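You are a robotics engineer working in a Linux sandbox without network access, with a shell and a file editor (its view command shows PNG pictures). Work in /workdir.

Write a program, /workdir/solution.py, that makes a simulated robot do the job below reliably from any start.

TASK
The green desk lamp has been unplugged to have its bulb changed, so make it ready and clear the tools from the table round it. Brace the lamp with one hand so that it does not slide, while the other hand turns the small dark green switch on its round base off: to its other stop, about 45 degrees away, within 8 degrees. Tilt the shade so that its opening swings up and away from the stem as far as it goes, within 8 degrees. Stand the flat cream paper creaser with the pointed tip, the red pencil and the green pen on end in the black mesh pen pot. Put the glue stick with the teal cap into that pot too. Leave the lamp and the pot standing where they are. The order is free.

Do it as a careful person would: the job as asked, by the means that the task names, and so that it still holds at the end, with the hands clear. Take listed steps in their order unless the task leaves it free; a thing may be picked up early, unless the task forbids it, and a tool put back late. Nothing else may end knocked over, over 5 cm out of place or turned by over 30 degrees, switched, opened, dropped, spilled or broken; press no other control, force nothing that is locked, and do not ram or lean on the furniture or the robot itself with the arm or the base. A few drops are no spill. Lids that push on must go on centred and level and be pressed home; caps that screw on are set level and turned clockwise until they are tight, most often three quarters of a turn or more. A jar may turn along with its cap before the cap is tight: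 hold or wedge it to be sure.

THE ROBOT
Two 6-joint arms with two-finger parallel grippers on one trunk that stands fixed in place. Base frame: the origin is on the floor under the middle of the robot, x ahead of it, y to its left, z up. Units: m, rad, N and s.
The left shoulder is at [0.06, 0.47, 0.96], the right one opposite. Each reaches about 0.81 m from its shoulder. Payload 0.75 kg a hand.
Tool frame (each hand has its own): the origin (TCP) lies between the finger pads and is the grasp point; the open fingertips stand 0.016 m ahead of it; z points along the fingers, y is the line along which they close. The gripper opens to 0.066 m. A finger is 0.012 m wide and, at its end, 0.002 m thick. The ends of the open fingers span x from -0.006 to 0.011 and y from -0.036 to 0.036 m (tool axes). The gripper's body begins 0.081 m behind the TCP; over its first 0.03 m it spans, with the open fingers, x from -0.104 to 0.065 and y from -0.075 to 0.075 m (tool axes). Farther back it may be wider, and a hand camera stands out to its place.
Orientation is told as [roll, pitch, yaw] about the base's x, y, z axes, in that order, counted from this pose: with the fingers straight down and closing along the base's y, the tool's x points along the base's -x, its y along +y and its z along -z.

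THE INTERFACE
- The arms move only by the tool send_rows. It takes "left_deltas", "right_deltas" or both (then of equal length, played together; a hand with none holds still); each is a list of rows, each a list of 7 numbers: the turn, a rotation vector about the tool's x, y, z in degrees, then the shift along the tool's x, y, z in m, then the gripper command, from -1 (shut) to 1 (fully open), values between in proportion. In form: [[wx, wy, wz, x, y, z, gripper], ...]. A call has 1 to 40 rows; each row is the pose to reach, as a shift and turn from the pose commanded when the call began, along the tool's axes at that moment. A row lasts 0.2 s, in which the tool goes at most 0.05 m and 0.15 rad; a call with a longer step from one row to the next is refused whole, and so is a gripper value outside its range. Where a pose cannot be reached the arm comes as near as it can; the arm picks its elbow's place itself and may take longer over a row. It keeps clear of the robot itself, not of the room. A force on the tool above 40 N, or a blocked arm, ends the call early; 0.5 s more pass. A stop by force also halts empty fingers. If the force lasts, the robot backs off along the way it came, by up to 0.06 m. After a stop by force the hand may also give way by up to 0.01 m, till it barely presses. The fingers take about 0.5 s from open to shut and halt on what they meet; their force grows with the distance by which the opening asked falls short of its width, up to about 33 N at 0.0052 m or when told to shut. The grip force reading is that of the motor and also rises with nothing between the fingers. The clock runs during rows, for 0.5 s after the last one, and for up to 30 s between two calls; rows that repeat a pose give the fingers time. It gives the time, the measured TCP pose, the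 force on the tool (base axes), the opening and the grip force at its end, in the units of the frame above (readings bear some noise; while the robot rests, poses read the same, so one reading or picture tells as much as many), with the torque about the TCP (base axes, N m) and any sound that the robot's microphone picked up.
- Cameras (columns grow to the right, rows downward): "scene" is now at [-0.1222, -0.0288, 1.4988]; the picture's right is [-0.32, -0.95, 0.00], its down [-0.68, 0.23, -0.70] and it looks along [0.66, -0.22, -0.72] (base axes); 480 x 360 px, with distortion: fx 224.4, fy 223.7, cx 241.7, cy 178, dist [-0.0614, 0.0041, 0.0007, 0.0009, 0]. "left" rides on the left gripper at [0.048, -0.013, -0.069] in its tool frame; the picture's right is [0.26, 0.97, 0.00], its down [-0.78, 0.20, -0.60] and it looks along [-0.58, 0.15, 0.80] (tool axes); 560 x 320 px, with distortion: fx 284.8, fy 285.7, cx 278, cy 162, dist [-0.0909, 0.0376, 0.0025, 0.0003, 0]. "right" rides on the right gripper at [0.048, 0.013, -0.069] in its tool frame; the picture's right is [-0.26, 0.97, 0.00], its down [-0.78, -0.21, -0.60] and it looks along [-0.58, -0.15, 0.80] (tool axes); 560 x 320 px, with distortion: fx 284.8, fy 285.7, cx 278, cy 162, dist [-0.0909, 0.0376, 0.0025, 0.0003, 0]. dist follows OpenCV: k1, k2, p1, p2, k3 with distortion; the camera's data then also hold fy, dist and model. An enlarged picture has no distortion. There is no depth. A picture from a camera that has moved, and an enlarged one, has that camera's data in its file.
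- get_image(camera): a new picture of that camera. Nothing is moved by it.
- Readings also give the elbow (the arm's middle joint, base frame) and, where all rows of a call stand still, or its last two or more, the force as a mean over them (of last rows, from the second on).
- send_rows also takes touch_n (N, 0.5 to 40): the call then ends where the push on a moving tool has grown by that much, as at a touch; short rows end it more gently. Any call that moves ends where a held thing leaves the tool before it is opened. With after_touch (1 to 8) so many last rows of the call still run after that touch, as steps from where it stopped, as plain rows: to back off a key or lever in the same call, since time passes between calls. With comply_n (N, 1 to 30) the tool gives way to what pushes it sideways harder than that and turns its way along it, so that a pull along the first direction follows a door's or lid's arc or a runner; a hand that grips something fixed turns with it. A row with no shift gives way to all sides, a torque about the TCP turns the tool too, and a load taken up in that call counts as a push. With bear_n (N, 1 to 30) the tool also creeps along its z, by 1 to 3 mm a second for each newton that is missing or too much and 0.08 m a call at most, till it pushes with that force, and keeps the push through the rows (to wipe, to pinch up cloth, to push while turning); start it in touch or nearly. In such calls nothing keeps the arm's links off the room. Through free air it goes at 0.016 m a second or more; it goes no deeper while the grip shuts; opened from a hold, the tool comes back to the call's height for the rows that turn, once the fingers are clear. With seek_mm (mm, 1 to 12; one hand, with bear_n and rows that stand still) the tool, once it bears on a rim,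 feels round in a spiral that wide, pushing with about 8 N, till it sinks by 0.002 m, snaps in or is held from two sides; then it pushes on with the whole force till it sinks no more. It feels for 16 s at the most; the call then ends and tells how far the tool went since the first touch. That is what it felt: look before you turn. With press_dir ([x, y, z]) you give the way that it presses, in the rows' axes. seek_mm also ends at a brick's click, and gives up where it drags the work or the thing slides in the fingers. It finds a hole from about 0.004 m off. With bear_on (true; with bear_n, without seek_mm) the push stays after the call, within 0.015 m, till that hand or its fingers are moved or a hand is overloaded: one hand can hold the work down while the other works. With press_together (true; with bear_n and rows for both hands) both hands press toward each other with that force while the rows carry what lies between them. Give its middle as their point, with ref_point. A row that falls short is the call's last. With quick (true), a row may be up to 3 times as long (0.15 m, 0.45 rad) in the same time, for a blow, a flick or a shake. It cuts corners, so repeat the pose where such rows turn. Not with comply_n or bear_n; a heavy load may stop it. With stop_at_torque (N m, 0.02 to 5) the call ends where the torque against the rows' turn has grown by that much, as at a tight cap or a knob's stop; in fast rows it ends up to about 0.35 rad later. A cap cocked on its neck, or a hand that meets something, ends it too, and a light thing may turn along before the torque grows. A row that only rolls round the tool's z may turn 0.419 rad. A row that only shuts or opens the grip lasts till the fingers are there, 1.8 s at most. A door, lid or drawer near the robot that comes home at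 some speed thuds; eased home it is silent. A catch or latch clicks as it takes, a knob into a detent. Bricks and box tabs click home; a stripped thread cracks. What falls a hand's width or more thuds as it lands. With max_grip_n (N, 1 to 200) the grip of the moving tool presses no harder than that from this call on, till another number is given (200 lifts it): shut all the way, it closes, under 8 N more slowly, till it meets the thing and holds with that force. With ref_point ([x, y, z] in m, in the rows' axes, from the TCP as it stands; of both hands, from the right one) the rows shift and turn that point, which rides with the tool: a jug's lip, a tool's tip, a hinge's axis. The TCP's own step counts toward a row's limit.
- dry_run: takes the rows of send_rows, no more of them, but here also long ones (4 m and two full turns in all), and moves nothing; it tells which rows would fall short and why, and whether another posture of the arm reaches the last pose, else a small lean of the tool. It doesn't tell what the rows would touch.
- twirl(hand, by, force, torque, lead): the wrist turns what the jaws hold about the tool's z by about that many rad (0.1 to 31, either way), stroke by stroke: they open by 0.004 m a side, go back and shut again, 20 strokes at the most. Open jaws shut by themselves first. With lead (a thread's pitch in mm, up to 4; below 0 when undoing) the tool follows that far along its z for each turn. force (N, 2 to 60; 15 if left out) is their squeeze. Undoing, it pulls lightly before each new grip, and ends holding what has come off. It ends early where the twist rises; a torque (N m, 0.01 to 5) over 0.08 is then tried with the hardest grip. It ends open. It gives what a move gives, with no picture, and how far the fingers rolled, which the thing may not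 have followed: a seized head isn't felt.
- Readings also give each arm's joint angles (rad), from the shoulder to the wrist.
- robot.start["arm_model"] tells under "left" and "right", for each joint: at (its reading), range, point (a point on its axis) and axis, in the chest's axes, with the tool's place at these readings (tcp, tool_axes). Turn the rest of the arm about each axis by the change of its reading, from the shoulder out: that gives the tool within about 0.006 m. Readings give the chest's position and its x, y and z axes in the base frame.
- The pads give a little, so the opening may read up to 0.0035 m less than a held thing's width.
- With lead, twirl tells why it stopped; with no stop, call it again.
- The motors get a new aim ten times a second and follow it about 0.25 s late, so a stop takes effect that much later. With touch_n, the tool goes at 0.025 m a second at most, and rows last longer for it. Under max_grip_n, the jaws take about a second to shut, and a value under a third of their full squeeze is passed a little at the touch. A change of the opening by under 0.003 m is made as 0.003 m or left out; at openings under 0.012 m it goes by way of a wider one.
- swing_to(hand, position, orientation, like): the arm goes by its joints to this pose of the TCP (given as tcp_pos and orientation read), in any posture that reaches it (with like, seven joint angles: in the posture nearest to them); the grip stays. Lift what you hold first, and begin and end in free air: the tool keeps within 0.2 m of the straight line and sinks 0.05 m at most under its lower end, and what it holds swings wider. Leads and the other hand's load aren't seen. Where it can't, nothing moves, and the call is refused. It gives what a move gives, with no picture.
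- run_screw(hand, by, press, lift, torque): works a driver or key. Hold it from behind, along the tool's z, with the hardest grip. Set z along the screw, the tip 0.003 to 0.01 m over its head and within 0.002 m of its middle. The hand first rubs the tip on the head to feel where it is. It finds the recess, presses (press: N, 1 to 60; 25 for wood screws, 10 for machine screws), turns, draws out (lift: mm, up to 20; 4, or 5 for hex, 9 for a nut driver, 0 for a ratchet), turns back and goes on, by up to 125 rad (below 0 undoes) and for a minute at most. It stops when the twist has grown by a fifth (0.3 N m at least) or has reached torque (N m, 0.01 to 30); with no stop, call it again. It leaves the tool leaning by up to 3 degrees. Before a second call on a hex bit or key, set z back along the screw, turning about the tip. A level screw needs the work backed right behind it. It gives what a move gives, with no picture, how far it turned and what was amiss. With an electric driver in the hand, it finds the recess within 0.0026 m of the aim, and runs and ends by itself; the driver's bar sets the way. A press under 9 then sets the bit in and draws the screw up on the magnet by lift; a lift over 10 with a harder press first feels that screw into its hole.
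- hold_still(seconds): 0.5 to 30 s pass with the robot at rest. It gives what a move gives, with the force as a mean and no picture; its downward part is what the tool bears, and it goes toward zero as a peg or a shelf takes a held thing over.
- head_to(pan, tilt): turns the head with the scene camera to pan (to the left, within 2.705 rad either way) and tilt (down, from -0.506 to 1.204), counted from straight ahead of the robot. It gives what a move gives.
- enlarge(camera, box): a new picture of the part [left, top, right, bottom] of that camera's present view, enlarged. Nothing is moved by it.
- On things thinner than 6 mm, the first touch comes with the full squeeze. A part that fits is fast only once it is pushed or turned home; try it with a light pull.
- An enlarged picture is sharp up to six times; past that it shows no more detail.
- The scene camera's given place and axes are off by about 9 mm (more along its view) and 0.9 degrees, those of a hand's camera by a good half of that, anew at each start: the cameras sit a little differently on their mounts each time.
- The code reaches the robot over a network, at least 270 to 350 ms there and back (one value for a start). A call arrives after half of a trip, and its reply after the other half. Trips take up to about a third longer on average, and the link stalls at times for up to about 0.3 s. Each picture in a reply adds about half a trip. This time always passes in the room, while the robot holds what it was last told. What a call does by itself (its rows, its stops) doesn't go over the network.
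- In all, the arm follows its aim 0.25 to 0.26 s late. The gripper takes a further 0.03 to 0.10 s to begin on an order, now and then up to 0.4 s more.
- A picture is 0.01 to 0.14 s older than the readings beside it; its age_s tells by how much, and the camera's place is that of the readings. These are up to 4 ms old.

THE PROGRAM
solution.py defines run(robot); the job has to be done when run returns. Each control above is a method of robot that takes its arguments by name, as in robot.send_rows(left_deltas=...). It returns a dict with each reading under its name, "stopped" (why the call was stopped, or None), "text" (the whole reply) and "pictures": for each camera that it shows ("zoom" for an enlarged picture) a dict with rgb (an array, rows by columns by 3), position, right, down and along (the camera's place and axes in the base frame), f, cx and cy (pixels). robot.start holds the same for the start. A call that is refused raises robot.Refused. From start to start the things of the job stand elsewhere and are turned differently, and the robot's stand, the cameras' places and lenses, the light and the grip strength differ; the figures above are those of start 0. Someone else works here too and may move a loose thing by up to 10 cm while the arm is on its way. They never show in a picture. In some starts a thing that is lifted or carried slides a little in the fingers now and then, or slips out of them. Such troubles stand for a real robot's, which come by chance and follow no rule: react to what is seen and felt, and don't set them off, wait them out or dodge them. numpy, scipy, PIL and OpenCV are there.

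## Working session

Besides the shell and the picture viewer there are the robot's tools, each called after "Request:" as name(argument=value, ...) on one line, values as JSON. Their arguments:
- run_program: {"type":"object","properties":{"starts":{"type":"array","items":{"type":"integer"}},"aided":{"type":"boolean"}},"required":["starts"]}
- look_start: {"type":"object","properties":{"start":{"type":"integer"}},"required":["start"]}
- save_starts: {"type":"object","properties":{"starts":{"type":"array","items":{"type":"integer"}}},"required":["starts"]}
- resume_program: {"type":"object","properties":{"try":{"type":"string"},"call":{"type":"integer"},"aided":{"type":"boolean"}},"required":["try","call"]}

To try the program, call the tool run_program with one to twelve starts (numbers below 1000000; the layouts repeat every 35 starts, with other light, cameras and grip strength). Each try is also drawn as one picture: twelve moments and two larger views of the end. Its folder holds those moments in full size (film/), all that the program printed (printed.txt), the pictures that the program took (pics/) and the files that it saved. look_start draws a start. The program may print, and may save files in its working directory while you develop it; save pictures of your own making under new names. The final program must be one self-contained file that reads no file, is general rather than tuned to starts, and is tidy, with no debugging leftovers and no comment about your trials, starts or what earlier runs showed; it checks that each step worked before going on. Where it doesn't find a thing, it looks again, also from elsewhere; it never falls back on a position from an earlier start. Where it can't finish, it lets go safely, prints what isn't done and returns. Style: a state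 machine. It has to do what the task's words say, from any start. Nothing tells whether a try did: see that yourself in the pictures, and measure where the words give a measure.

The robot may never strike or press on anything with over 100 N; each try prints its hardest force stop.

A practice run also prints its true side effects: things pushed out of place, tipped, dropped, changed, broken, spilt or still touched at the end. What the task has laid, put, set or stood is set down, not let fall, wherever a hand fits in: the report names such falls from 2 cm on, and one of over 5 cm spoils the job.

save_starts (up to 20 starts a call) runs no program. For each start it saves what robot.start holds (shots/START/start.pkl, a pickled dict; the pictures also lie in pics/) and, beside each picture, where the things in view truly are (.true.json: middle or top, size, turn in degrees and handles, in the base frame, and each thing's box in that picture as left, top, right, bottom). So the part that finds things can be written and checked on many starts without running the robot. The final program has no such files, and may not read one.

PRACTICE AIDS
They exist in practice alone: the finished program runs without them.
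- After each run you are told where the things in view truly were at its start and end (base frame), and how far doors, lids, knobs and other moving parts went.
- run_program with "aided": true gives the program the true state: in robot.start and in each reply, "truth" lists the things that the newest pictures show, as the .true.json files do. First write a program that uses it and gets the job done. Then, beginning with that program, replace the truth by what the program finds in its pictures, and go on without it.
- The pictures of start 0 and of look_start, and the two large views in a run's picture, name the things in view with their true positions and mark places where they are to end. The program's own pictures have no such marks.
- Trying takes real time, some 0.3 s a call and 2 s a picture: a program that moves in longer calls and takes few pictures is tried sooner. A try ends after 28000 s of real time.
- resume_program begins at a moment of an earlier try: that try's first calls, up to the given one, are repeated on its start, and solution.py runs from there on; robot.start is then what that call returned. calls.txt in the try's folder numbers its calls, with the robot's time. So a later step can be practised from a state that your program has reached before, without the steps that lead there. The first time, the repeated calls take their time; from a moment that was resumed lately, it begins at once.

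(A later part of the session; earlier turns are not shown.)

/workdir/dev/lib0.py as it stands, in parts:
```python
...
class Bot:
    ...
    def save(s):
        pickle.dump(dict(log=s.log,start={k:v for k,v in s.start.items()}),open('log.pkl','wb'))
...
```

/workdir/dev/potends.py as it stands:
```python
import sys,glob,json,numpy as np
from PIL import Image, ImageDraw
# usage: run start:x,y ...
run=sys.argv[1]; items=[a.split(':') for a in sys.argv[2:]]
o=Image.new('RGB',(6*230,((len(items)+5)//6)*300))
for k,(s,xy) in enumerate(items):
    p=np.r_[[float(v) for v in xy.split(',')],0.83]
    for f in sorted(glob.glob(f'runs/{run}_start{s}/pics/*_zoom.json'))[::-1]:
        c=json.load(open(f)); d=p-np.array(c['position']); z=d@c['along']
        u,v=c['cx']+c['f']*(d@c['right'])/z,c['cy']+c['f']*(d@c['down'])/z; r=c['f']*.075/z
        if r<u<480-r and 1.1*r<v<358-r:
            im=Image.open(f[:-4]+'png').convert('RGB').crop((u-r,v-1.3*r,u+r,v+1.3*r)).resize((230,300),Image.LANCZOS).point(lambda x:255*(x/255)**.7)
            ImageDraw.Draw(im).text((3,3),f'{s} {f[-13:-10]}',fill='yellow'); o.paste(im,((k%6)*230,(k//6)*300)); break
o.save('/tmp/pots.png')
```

```bash
cd /workdir; n=$(grep hold_still runs/049_start422/calls.txt | tail -1 | cut -d' ' -f1); grep hold_still runs/049_start422/calls.txt; sed -n "$((n-10)),$((n+14))p" runs/049_start422/calls.txt | awk '{printf "%s %s %s; ",$1,$2,$4}'; echo; ls runs/049_start422/pics | grep png | tr '\n' ' ' | sed 's/.png//g; s/_zoom/z/g; s/_left/L/g; s/_right/R/g'; echo; awk '$4=="get_image"||$4=="enlarge"{k++} $1=='$n'{print "pictures before:",k}' runs/049_start422/calls.txt
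```

```text
176 512.5 s hold_still
279 794.8 s hold_still
269 763.9 enlarge; 270 764.4 enlarge; 271 765.1 enlarge; 272 767.2 enlarge; 273 776.4 send_rows; 274 784.0 send_rows; 275 784.4 get_image; 276 785.4 enlarge; 277 790.1 send_rows; 278 793.0 send_rows; 279 794.8 hold_still; 280 799.5 send_rows; 281 807.3 send_rows; 282 808.4 swing_to; 283 808.7 enlarge; 284 809.2 enlarge; 285 809.9 enlarge; 286 816.7 send_rows; 287 822.5 send_rows; 288 822.9 get_image; 289 823.8 enlarge; 290 828.3 send_rows; 291 830.5 send_rows; 292 834.0 send_rows; 293 835.8 send_rows; 
000L 000R 000_scene 007_scene 008z 009z 010z 011z 012z 013z 014z 015z 016z 017z 021L 022L 026R 027R 031z 032z 033z 036L 040L 047R 051R 055z 056z 057z 058z 065R 066z 076R 077z 079R 080z 092z 093z 094z 099L 100z 106L 107z 109L 110z 114L 115z 117L 118z 127L 129z 130z 131z 132z 136R 137z 146L 147z 161L 163z 168z 169z 170z 174L 175z 184R 185z 197R 200z 204z 205z 206z 210L 211z 214z 215z 216z 219L 220z 229L 230z 234L 235z 239L 240z 242L 243z 250L 252z 253z 254z 255z 258R 259z 267R 268z 270R 271z 278z 279z 280z 283L 284z 290L 291z 295L 296z 299L 300z 302L 303z 309L 312z 313z 314z 315z 318L 319z 327z 328z 329z 332L 333z 339L 340z 343L 344z 349L 350z 352L 353z 359L 361z 362z 363z 364z 
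pictures before: 114
```

```bash
cd /workdir; python3 -c "
from PIL import Image
fs=['318_left','319_zoom','332_left','333_zoom']
ims=[Image.open(f'runs/049_start422/pics/{f}.png').convert('RGB').point(lambda x:255*(x/255)**.7) for f in fs]
W,H=560,360
o=Image.new('RGB',(W*2,H*2))
for k,i in enumerate(ims):
    i=i.copy(); i.thumbnail((W,H)); o.paste(i,((k%2)*W,(k//2)*H))
o.save('/tmp/m.png')
"
```

```text
(no output)
```

View /tmp/m.png

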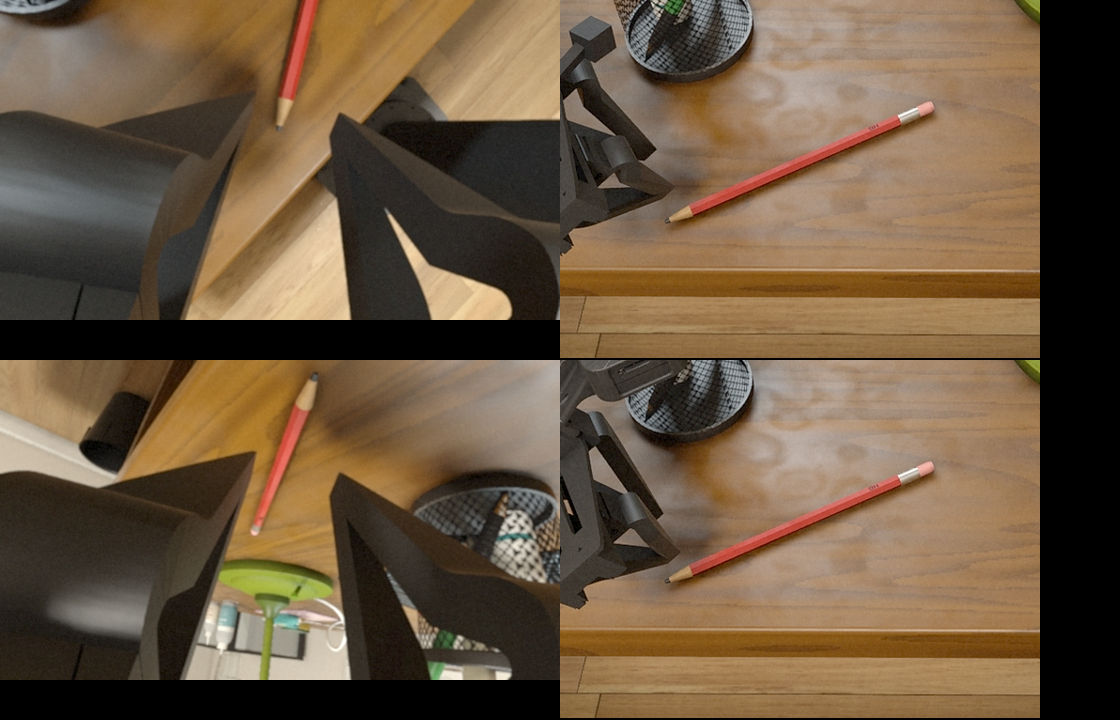

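Request:
run_program(starts=[432,433,434,435,436,437,438,439,440,441,443])

```text
start 432: the program ran to its end; ended at 763 s after 258 calls; force stops 0; side effects: none; picture: runs/050_start432/film.png
truly, at the start (base frame, m): green desk lamp middle [0.519, -0.074, 0.939], turned 21.0 degrees; lamp switch middle [0.461, -0.115, 0.79], turned to 45.0 degrees (shut 0.0, open 45.0); lamp shade middle [0.551, -0.102, 1.063], turned to 0.1 degrees (shut -35.0, open 20.0); bone folder middle [0.408, -0.268, 0.752], turned -167.0 degrees; pen pot middle [0.458, 0.282, 0.799], turned -4.0 degrees; pencil middle [0.342, 0.288, 0.754], turned 65.0 degrees; pen middle [0.308, -0.135, 0.755], turned 95.0 degrees; glue stick middle [0.374, -0.114, 0.798], turned 35.0 degrees
truly, at the end (base frame, m): green desk lamp middle [0.517, -0.074, 0.939], turned 22.0 degrees; lamp switch middle [0.457, -0.126, 0.782], turned to -0.0 degrees (shut 0.0, open 45.0); lamp shade middle [0.56, -0.129, 1.095], turned to -34.7 degrees (shut -35.0, open 20.0); bone folder middle [0.468, 0.267, 0.826], turned 158.0 degrees; pen pot middle [0.458, 0.282, 0.799], turned -4.0 degrees; pencil middle [0.478, 0.288, 0.828], turned -133.0 degrees; pen middle [0.474, 0.3, 0.819], turned 126.0 degrees; glue stick middle [0.453, 0.3, 0.803], turned 146.0 degrees
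truly, parts that move: lamp switch turns from 0 (shut) to 45 (open) degrees: 45 at the start, 0 to 45 on the way, -0 at the end; lamp shade turns from -35 (shut) to 20 (open) degrees: 0.1 at the start, -35 to 0.7 on the way, -34.7 at the end; glue gun switch slides from 0 (shut) to 7 (open) mm: 0 at the start, 0 to 0 on the way, 0 at the end
The job is done.

start 433: the program ran to its end; ended at 734 s after 265 calls; force stops 0; side effects: none; picture: runs/050_start433/film.png
truly, at the start (base frame, m): green desk lamp middle [0.48, 0.02, 0.939], turned -90.0 degrees; lamp shade middle [0.442, 0.0, 1.063], turned to 0.1 degrees (shut -35.0, open 20.0); bone folder middle [0.403, -0.203, 0.752], turned -108.0 degrees; pen pot middle [0.362, 0.314, 0.799], turned 88.0 degrees; pencil middle [0.382, 0.198, 0.754], turned 0.0 degrees; pen middle [0.301, 0.02, 0.755], turned 147.0 degrees; glue stick middle [0.314, -0.113, 0.798], turned -148.0 degrees
truly, at the end (base frame, m): green desk lamp middle [0.48, 0.017, 0.939], turned -92.0 degrees; lamp shade middle [0.413, 0.0, 1.095], turned to -34.3 degrees (shut -35.0, open 20.0); bone folder middle [0.382, 0.325, 0.838], turned -19.0 degrees; pen pot middle [0.362, 0.314, 0.799], turned 88.0 degrees; pencil middle [0.384, 0.307, 0.829], turned 29.0 degrees; pen middle [0.362, 0.303, 0.813], turned -138.0 degrees; glue stick middle [0.347, 0.314, 0.802], turned 22.0 degrees
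truly, parts that move: lamp shade turns from -35 (shut) to 20 (open) degrees: 0.1 at the start, -35 to 0.8 on the way, -34.3 at the end; lamp switch turns from 0 (shut) to 45 (open) degrees: 45 at the start, 0 to 45 on the way, -0 at the end
The job is done.

start 434: the program ran to its end; ended at 778 s after 266 calls; force stops 0; side effects: none; picture: runs/050_start434/film.png
truly, at the start (base frame, m): green desk lamp middle [0.464, -0.076, 0.939], turned 6.0 degrees; lamp switch middle [0.397, -0.101, 0.79], turned to 45.0 degrees (shut 0.0, open 45.0); lamp shade middle [0.488, -0.112, 1.063], turned to 0.1 degrees (shut -35.0, open 20.0); bone folder middle [0.49, -0.281, 0.752], turned 103.0 degrees; pen pot middle [0.286, 0.188, 0.799], turned -155.0 degrees; pencil middle [0.294, 0.338, 0.754], turned -46.0 degrees; pen middle [0.295, -0.031, 0.755], turned -64.0 degrees; glue stick middle [0.325, -0.273, 0.798], turned -144.0 degrees
truly, at the end (base frame, m): green desk lamp middle [0.464, -0.076, 0.939], turned 9.0 degrees; lamp switch middle [0.394, -0.113, 0.782], turned to -0.0 degrees (shut 0.0, open 45.0); lamp shade middle [0.493, -0.139, 1.095], turned to -34.7 degrees (shut -35.0, open 20.0); bone folder middle [0.291, 0.19, 0.832], turned 125.0 degrees; pen pot middle [0.286, 0.188, 0.799], turned -155.0 degrees; pencil middle [0.292, 0.211, 0.829], turned -53.0 degrees; pen middle [0.296, 0.182, 0.814], turned 90.0 degrees; glue stick middle [0.275, 0.178, 0.802], turned -47.0 degrees
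truly, parts that move: lamp switch turns from 0 (shut) to 45 (open) degrees: 45 at the start, 0 to 45 on the way, -0 at the end; lamp shade turns from -35 (shut) to 20 (open) degrees: 0.1 at the start, -35 to 0.8 on the way, -34.7 at the end; glue gun switch slides from 0 (shut) to 7 (open) mm: 0 at the start, 0 to 0 on the way, 0 at the end
The job is done.

start 435: the program ran to its end; ended at 821 s after 291 calls; force stops 0; side effects: none; picture: runs/050_start435/film.png
truly, at the start (base frame, m): green desk lamp middle [0.412, -0.003, 0.941], turned 105.0 degrees; lamp switch middle [0.444, -0.066, 0.791], turned to 45.0 degrees (shut 0.0, open 45.0); lamp shade middle [0.444, 0.026, 1.062], turned to 1.9 degrees (shut -35.0, open 20.0); bone folder middle [0.376, -0.281, 0.752], turned 20.0 degrees; pen pot middle [0.395, 0.288, 0.799], turned -170.0 degrees; pencil middle [0.327, 0.385, 0.754], turned -11.0 degrees; pen middle [0.25, 0.035, 0.755], turned -101.0 degrees; glue stick middle [0.252, -0.078, 0.798], turned -43.0 degrees
truly, at the end (base frame, m): green desk lamp middle [0.41, 0.002, 0.941], turned 104.0 degrees; lamp switch middle [0.45, -0.064, 0.783], turned to -0.0 degrees (shut 0.0, open 45.0); lamp shade middle [0.474, 0.039, 1.096], turned to -34.7 degrees (shut -35.0, open 20.0); bone folder middle [0.401, 0.273, 0.826], turned -45.0 degrees; pen pot middle [0.395, 0.288, 0.799], turned -170.0 degrees; pencil middle [0.386, 0.29, 0.831], turned -157.0 degrees; pen middle [0.417, 0.278, 0.821], turned 177.0 degrees; glue stick middle [0.395, 0.311, 0.802], turned -174.0 degrees
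truly, parts that move: lamp switch turns from 0 (shut) to 45 (open) degrees: 45 at the start, -0 to 45 on the way, -0 at the end; lamp shade turns from -35 (shut) to 20 (open) degrees: 1.9 at the start, -35 to 2.9 on the way, -34.7 at the end; glue gun trigger slides from 0 (shut) to 12 (open) mm: -0 at the start, -0 to -0 on the way, -0 at the end
Setback in take: the fingers missed the pencil.
The job is done.

start 436: the program ran to its end; ended at 876 s after 288 calls; force stops 0; side effects: none; picture: runs/050_start436/film.png
truly, at the start (base frame, m): green desk lamp middle [0.455, 0.092, 0.939], turned -171.0 degrees; lamp switch middle [0.52, 0.121, 0.79], turned to 45.0 degrees (shut 0.0, open 45.0); lamp shade middle [0.429, 0.126, 1.063], turned to 0.1 degrees (shut -35.0, open 20.0); bone folder middle [0.509, -0.215, 0.752], turned 170.0 degrees; pen pot middle [0.501, 0.351, 0.799], turned 5.0 degrees; pencil middle [0.314, 0.272, 0.754], turned 87.0 degrees; pen middle [0.312, 0.068, 0.755], turned -68.0 degrees; glue stick middle [0.389, -0.114, 0.798], turned 57.0 degrees
truly, at the end (base frame, m): green desk lamp middle [0.455, 0.091, 0.939], turned -172.0 degrees; lamp switch middle [0.526, 0.128, 0.782], turned to -0.0 degrees (shut 0.0, open 45.0); lamp shade middle [0.427, 0.154, 1.095], turned to -34.2 degrees (shut -35.0, open 20.0); bone folder middle [0.51, 0.365, 0.826], turned -157.0 degrees; pen pot middle [0.501, 0.351, 0.799], turned 5.0 degrees; pencil middle [0.491, 0.373, 0.84], turned 168.0 degrees; pen middle [0.516, 0.355, 0.814], turned 123.0 degrees; glue stick middle [0.505, 0.332, 0.802], turned -47.0 degrees
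truly, parts that move: lamp switch turns from 0 (shut) to 45 (open) degrees: 45 at the start, -0 to 45 on the way, -0 at the end; lamp shade turns from -35 (shut) to 20 (open) degrees: 0.1 at the start, -35 to 0.7 on the way, -34.2 at the end; glue gun trigger slides from 0 (shut) to 12 (open) mm: -0 at the start, -0 to -0 on the way, -0 at the end
The job is done.

start 437: the program ran to its end; ended at 790 s after 261 calls; force stops 0; side effects: none; picture: runs/050_start437/film.png
truly, at the start (base frame, m): green desk lamp middle [0.474, -0.016, 0.939], turned 156.0 degrees; lamp shade middle [0.471, 0.027, 1.063], turned to 0.1 degrees (shut -35.0, open 20.0); bone folder middle [0.375, -0.22, 0.752], turned -57.0 degrees; pen pot middle [0.371, 0.207, 0.799], turned -74.0 degrees; pencil middle [0.311, 0.36, 0.754], turned 169.0 degrees; pen middle [0.277, 0.024, 0.755], turned 138.0 degrees; glue stick middle [0.311, -0.105, 0.798], turned 137.0 degrees
truly, at the end (base frame, m): green desk lamp middle [0.47, -0.015, 0.939], turned 156.0 degrees; lamp switch middle [0.548, -0.022, 0.782], turned to -0.0 degrees (shut 0.0, open 45.0); lamp shade middle [0.479, 0.054, 1.095], turned to -34.7 degrees (shut -35.0, open 20.0); bone folder middle [0.383, 0.21, 0.828], turned 157.0 degrees; pen pot middle [0.371, 0.207, 0.799], turned -74.0 degrees; pencil middle [0.392, 0.215, 0.829], turned -23.0 degrees; pen middle [0.365, 0.186, 0.821], turned 108.0 degrees; glue stick middle [0.382, 0.192, 0.802], turned -137.0 degrees
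truly, parts that move: lamp shade turns from -35 (shut) to 20 (open) degrees: 0.1 at the start, -35 to 0.7 on the way, -34.7 at the end; lamp switch turns from 0 (shut) to 45 (open) degrees: 45 at the start, 0 to 45 on the way, -0 at the end; glue gun trigger slides from 0 (shut) to 12 (open) mm: -0 at the start, -0 to -0 on the way, -0 at the end
The job is done.

start 438: the program ran to its end; ended at 818 s after 260 calls; force stops 0; side effects: none; picture: runs/050_start438/film.png
truly, at the start (base frame, m): green desk lamp middle [0.48, 0.02, 0.939], turned -90.0 degrees; lamp shade middle [0.442, 0.0, 1.063], turned to 0.1 degrees (shut -35.0, open 20.0); bone folder middle [0.398, -0.254, 0.752], turned -174.0 degrees; pen pot middle [0.414, 0.328, 0.799], turned -102.0 degrees; pencil middle [0.292, 0.265, 0.754], turned 49.0 degrees; pen middle [0.246, -0.015, 0.755], turned 93.0 degrees; glue stick middle [0.361, -0.074, 0.798], turned 87.0 degrees
truly, at the end (base frame, m): green desk lamp middle [0.479, 0.018, 0.939], turned -91.0 degrees; lamp switch middle [0.455, 0.093, 0.782], turned to -0.0 degrees (shut 0.0, open 45.0); lamp shade middle [0.413, -0.001, 1.095], turned to -34.3 degrees (shut -35.0, open 20.0); bone folder middle [0.431, 0.327, 0.827], turned 139.0 degrees; pen pot middle [0.414, 0.328, 0.799], turned -102.0 degrees; pencil middle [0.417, 0.304, 0.829], turned 45.0 degrees; pen middle [0.419, 0.317, 0.814], turned 45.0 degrees; glue stick middle [0.397, 0.326, 0.802], turned 5.0 degrees
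truly, parts that move: lamp shade turns from -35 (shut) to 20 (open) degrees: 0.1 at the start, -35 to 0.5 on the way, -34.3 at the end; lamp switch turns from 0 (shut) to 45 (open) degrees: 45 at the start, 0 to 45 on the way, -0 at the end
The job is done.

start 439: the program ran to its end; ended at 941 s after 324 calls; force stops 0; side effects: none; picture: runs/050_start439/film.png
truly, at the start (base frame, m): green desk lamp middle [0.503, -0.061, 0.939], turned -81.0 degrees; lamp switch middle [0.475, 0.005, 0.79], turned to 45.0 degrees (shut 0.0, open 45.0); lamp shade middle [0.469, -0.086, 1.063], turned to 0.1 degrees (shut -35.0, open 20.0); bone folder middle [0.518, -0.28, 0.752], turned 77.0 degrees; pen pot middle [0.495, 0.339, 0.799], turned -167.0 degrees; pencil middle [0.456, 0.129, 0.754], turned 41.0 degrees; pen middle [0.313, 0.018, 0.755], turned 64.0 degrees; glue stick middle [0.302, -0.158, 0.798], turned -131.0 degrees
truly, at the end (base frame, m): green desk lamp middle [0.503, -0.061, 0.939], turned -81.0 degrees; lamp switch middle [0.466, 0.009, 0.782], turned to -0.0 degrees (shut 0.0, open 45.0); lamp shade middle [0.44, -0.09, 1.095], turned to -34.8 degrees (shut -35.0, open 20.0); bone folder middle [0.473, 0.347, 0.832], turned 113.0 degrees; pen pot middle [0.495, 0.339, 0.799], turned -167.0 degrees; pencil middle [0.511, 0.331, 0.832], turned -136.0 degrees; pen middle [0.5, 0.345, 0.813], turned 179.0 degrees; glue stick middle [0.498, 0.362, 0.802], turned -127.0 degrees
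truly, parts that move: lamp switch turns from 0 (shut) to 45 (open) degrees: 45 at the start, 0 to 45 on the way, -0 at the end; lamp shade turns from -35 (shut) to 20 (open) degrees: 0.1 at the start, -35 to 0.6 on the way, -34.8 at the end; glue gun switch slides from 0 (shut) to 7 (open) mm: 0 at the start, 0 to 0 on the way, 0 at the end; glue gun trigger slides from 0 (shut) to 12 (open) mm: -0 at the start, -0 to -0 on the way, -0 at the end
Setback in search: the paper creaser is not to be seen.
The job is done.

start 440: the program ran to its end; ended at 736 s after 244 calls; force stops 0; side effects: none; picture: runs/050_start440/film.png
truly, at the start (base frame, m): green desk lamp middle [0.48, -0.03, 0.939], turned -90.0 degrees; lamp shade middle [0.442, -0.05, 1.063], turned to 0.1 degrees (shut -35.0, open 20.0); bone folder middle [0.426, -0.189, 0.752], turned -30.0 degrees; pen pot middle [0.456, 0.145, 0.799], turned 48.0 degrees; pencil middle [0.344, 0.2, 0.754], turned 76.0 degrees; pen middle [0.258, -0.037, 0.755], turned -109.0 degrees; glue stick middle [0.334, -0.005, 0.798], turned 74.0 degrees
truly, at the end (base frame, m): green desk lamp middle [0.479, -0.031, 0.939], turned -91.0 degrees; lamp switch middle [0.454, 0.045, 0.782], turned to -0.0 degrees (shut 0.0, open 45.0); lamp shade middle [0.412, -0.049, 1.095], turned to -34.4 degrees (shut -35.0, open 20.0); bone folder middle [0.453, 0.159, 0.828], turned -31.0 degrees; pen pot middle [0.456, 0.145, 0.799], turned 48.0 degrees; pencil middle [0.43, 0.134, 0.833], turned -98.0 degrees; pen middle [0.446, 0.142, 0.812], turned 69.0 degrees; glue stick middle [0.464, 0.129, 0.802], turned 161.0 degrees
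truly, parts that move: lamp shade turns from -35 (shut) to 20 (open) degrees: 0.1 at the start, -35 to 0.7 on the way, -34.4 at the end; lamp switch turns from 0 (shut) to 45 (open) degrees: 45 at the start, 0 to 45 on the way, -0 at the end
The job is done.

start 441: the program ran to its end; ended at 858 s after 298 calls; force stops 0; side effects: none; picture: runs/050_start441/film.png
truly, at the start (base frame, m): green desk lamp middle [0.532, -0.057, 0.941], turned 102.0 degrees; lamp shade middle [0.566, -0.029, 1.062], turned to 2.0 degrees (shut -35.0, open 20.0); bone folder middle [0.487, -0.226, 0.752], turned -31.0 degrees; pen pot middle [0.54, 0.243, 0.799], turned 160.0 degrees; pencil middle [0.407, 0.245, 0.754], turned 62.0 degrees; pen middle [0.344, 0.009, 0.755], turned -93.0 degrees; glue stick middle [0.356, -0.233, 0.798], turned -33.0 degrees
truly, at the end (base frame, m): green desk lamp middle [0.531, -0.051, 0.941], turned 97.0 degrees; lamp shade middle [0.599, -0.023, 1.096], turned to -34.7 degrees (shut -35.0, open 20.0); bone folder middle [0.522, 0.244, 0.832], turned 38.0 degrees; pen pot middle [0.54, 0.243, 0.799], turned 160.0 degrees; pencil middle [0.558, 0.26, 0.829], turned -82.0 degrees; pen middle [0.55, 0.235, 0.814], turned 76.0 degrees; glue stick middle [0.527, 0.225, 0.803], turned -92.0 degrees
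truly, parts that move: lamp shade turns from -35 (shut) to 20 (open) degrees: 2 at the start, -35 to 3.1 on the way, -34.7 at the end; lamp switch turns from 0 (shut) to 45 (open) degrees: 45 at the start, 0 to 45 on the way, -0 at the end; glue gun trigger slides from 0 (shut) to 12 (open) mm: -0 at the start, -0 to -0 on the way, -0 at the end
The job is done.

start 443: the program ran to its end; ended at 818 s after 270 calls; force stops 0; side effects: none; picture: runs/050_start443/film.png
truly, at the start (base frame, m): green desk lamp middle [0.491, -0.1, 0.939], turned -176.0 degrees; lamp switch middle [0.559, -0.078, 0.79], turned to 45.0 degrees (shut 0.0, open 45.0); lamp shade middle [0.469, -0.064, 1.063], turned to 0.1 degrees (shut -35.0, open 20.0); bone folder middle [0.462, -0.268, 0.752], turned -33.0 degrees; pen pot middle [0.447, 0.174, 0.799], turned 137.0 degrees; pencil middle [0.32, 0.236, 0.754], turned 103.0 degrees; pen middle [0.345, 0.015, 0.755], turned -78.0 degrees; glue stick middle [0.271, -0.187, 0.798], turned 131.0 degrees
truly, at the end (base frame, m): green desk lamp middle [0.488, -0.1, 0.939], turned -177.0 degrees; lamp switch middle [0.561, -0.07, 0.782], turned to -0.0 degrees (shut 0.0, open 45.0); lamp shade middle [0.465, -0.035, 1.095], turned to -34.7 degrees (shut -35.0, open 20.0); bone folder middle [0.453, 0.151, 0.837], turned 153.0 degrees; pen pot middle [0.447, 0.174, 0.799], turned 138.0 degrees; pencil middle [0.424, 0.178, 0.829], turned -142.0 degrees; pen middle [0.452, 0.17, 0.812], turned 128.0 degrees; glue stick middle [0.466, 0.185, 0.802], turned 137.0 degrees
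truly, parts that move: lamp switch turns from 0 (shut) to 45 (open) degrees: 45 at the start, 0 to 45 on the way, -0 at the end; lamp shade turns from -35 (shut) to 20 (open) degrees: 0.1 at the start, -35 to 0.7 on the way, -34.7 at the end; glue gun switch slides from 0 (shut) to 7 (open) mm: 0 at the start, 0 to 0 on the way, 0 at the end; glue gun trigger slides from 0 (shut) to 12 (open) mm: -0 at the start, -0 to -0 on the way, -0 at the end
The job is done.
```

```bash
cd /workdir; python3 dev/potends.py 049 420:.44,.14 421:.372,.276 422:.508,.257 423:.496,.248 424:.446,.203 425:.517,.349 426:.49,.275 427:.557,.177 428:.456,.353 429:.478,.254 430:.433,.238 431:.412,.349; cp /tmp/pots.png /tmp/pa.png; python3 dev/potends.py 050 432:.458,.282 433:.362,.314 434:.286,.188 435:.395,.288 436:.501,.351 437:.371,.207 438:.414,.328 439:.495,.339 440:.456,.145 441:.54,.243 443:.447,.174; python3 -c "
from PIL import Image
a,b=Image.open('/tmp/pa.png'),Image.open('/tmp/pots.png'); o=Image.new('RGB',(1380,1200)); o.paste(a,(0,0)); o.paste(b,(0,600)); o.resize((1150,1000),Image.LANCZOS).save('/tmp/pots.png')"; cmp solution.py dev/final_048.py && cmp solution.py runs/050_start443/solution.py && echo same; cat runs/04[89]_*/printed.txt runs/050_*/printed.txt | cut -c1-110 | sort | uniq -c
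```

```text
same
      1 Setback in aim: the left arm was stopped: stopped in row 5 (left hand): the held thing left the tool; the comm
      1 Setback in put_down: the right arm was stopped: stopped in row 7 (right hand): the held thing left the tool; t
      3 Setback in reach: the paper creaser is not where it was.
      1 Setback in reach: the pen is not where it was.
      1 Setback in reach: the pencil is not where it was.
      1 Setback in search: the paper creaser is not to be seen.
      1 Setback in take: the fingers missed the paper creaser.
      1 Setback in take: the fingers missed the pencil.
      1 Setback in take: the left arm was stopped: stopped in row 11 (left hand): the force on the tool passed its lim
      1 Setback in take: the right arm was stopped: stopped in row 7 (right hand): the held thing left the tool; the c
     35 The job is done.
```

View /tmp/pots.png

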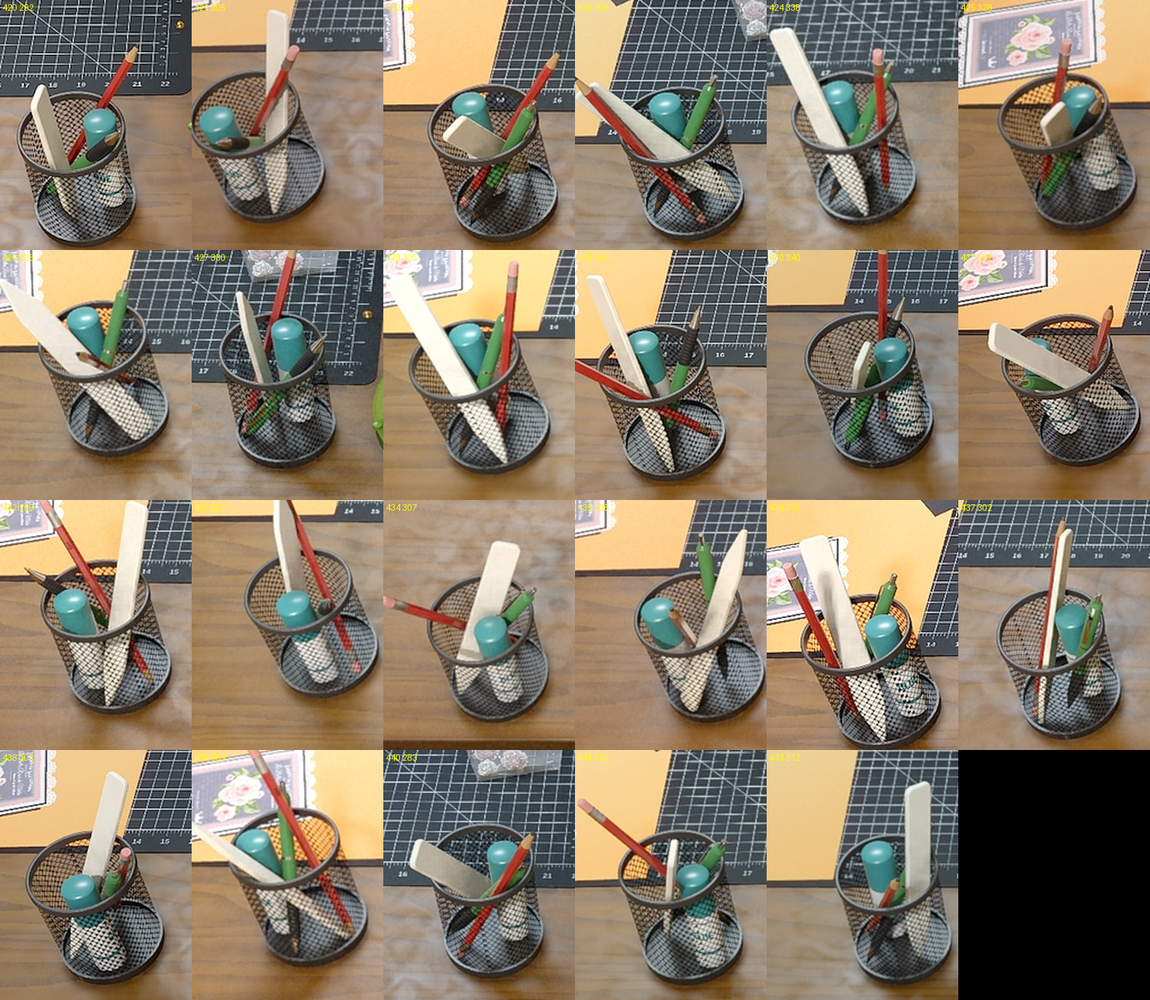

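View /workdir/runs/050_start439/film.png

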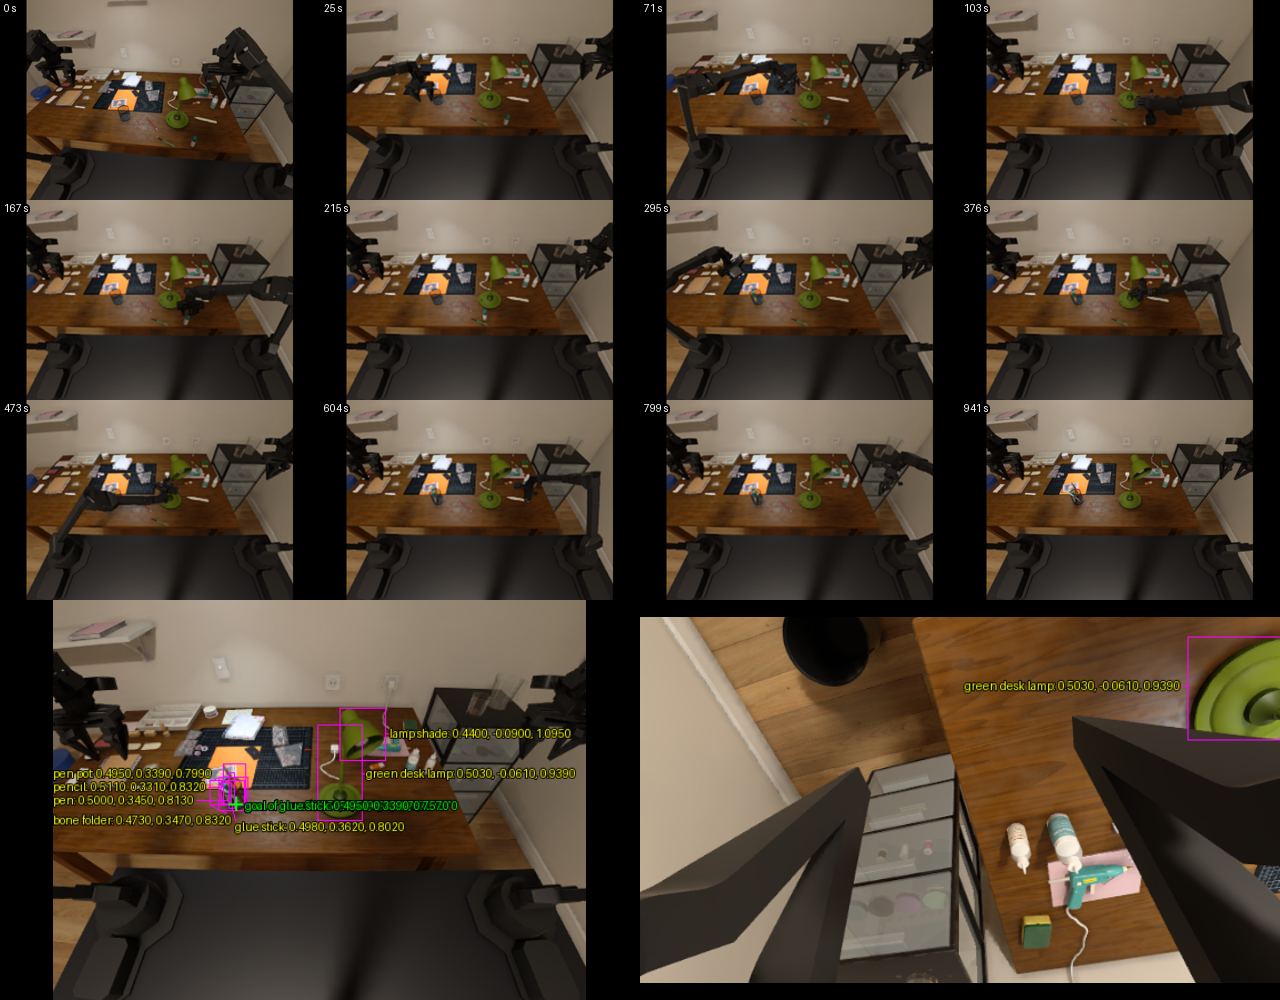

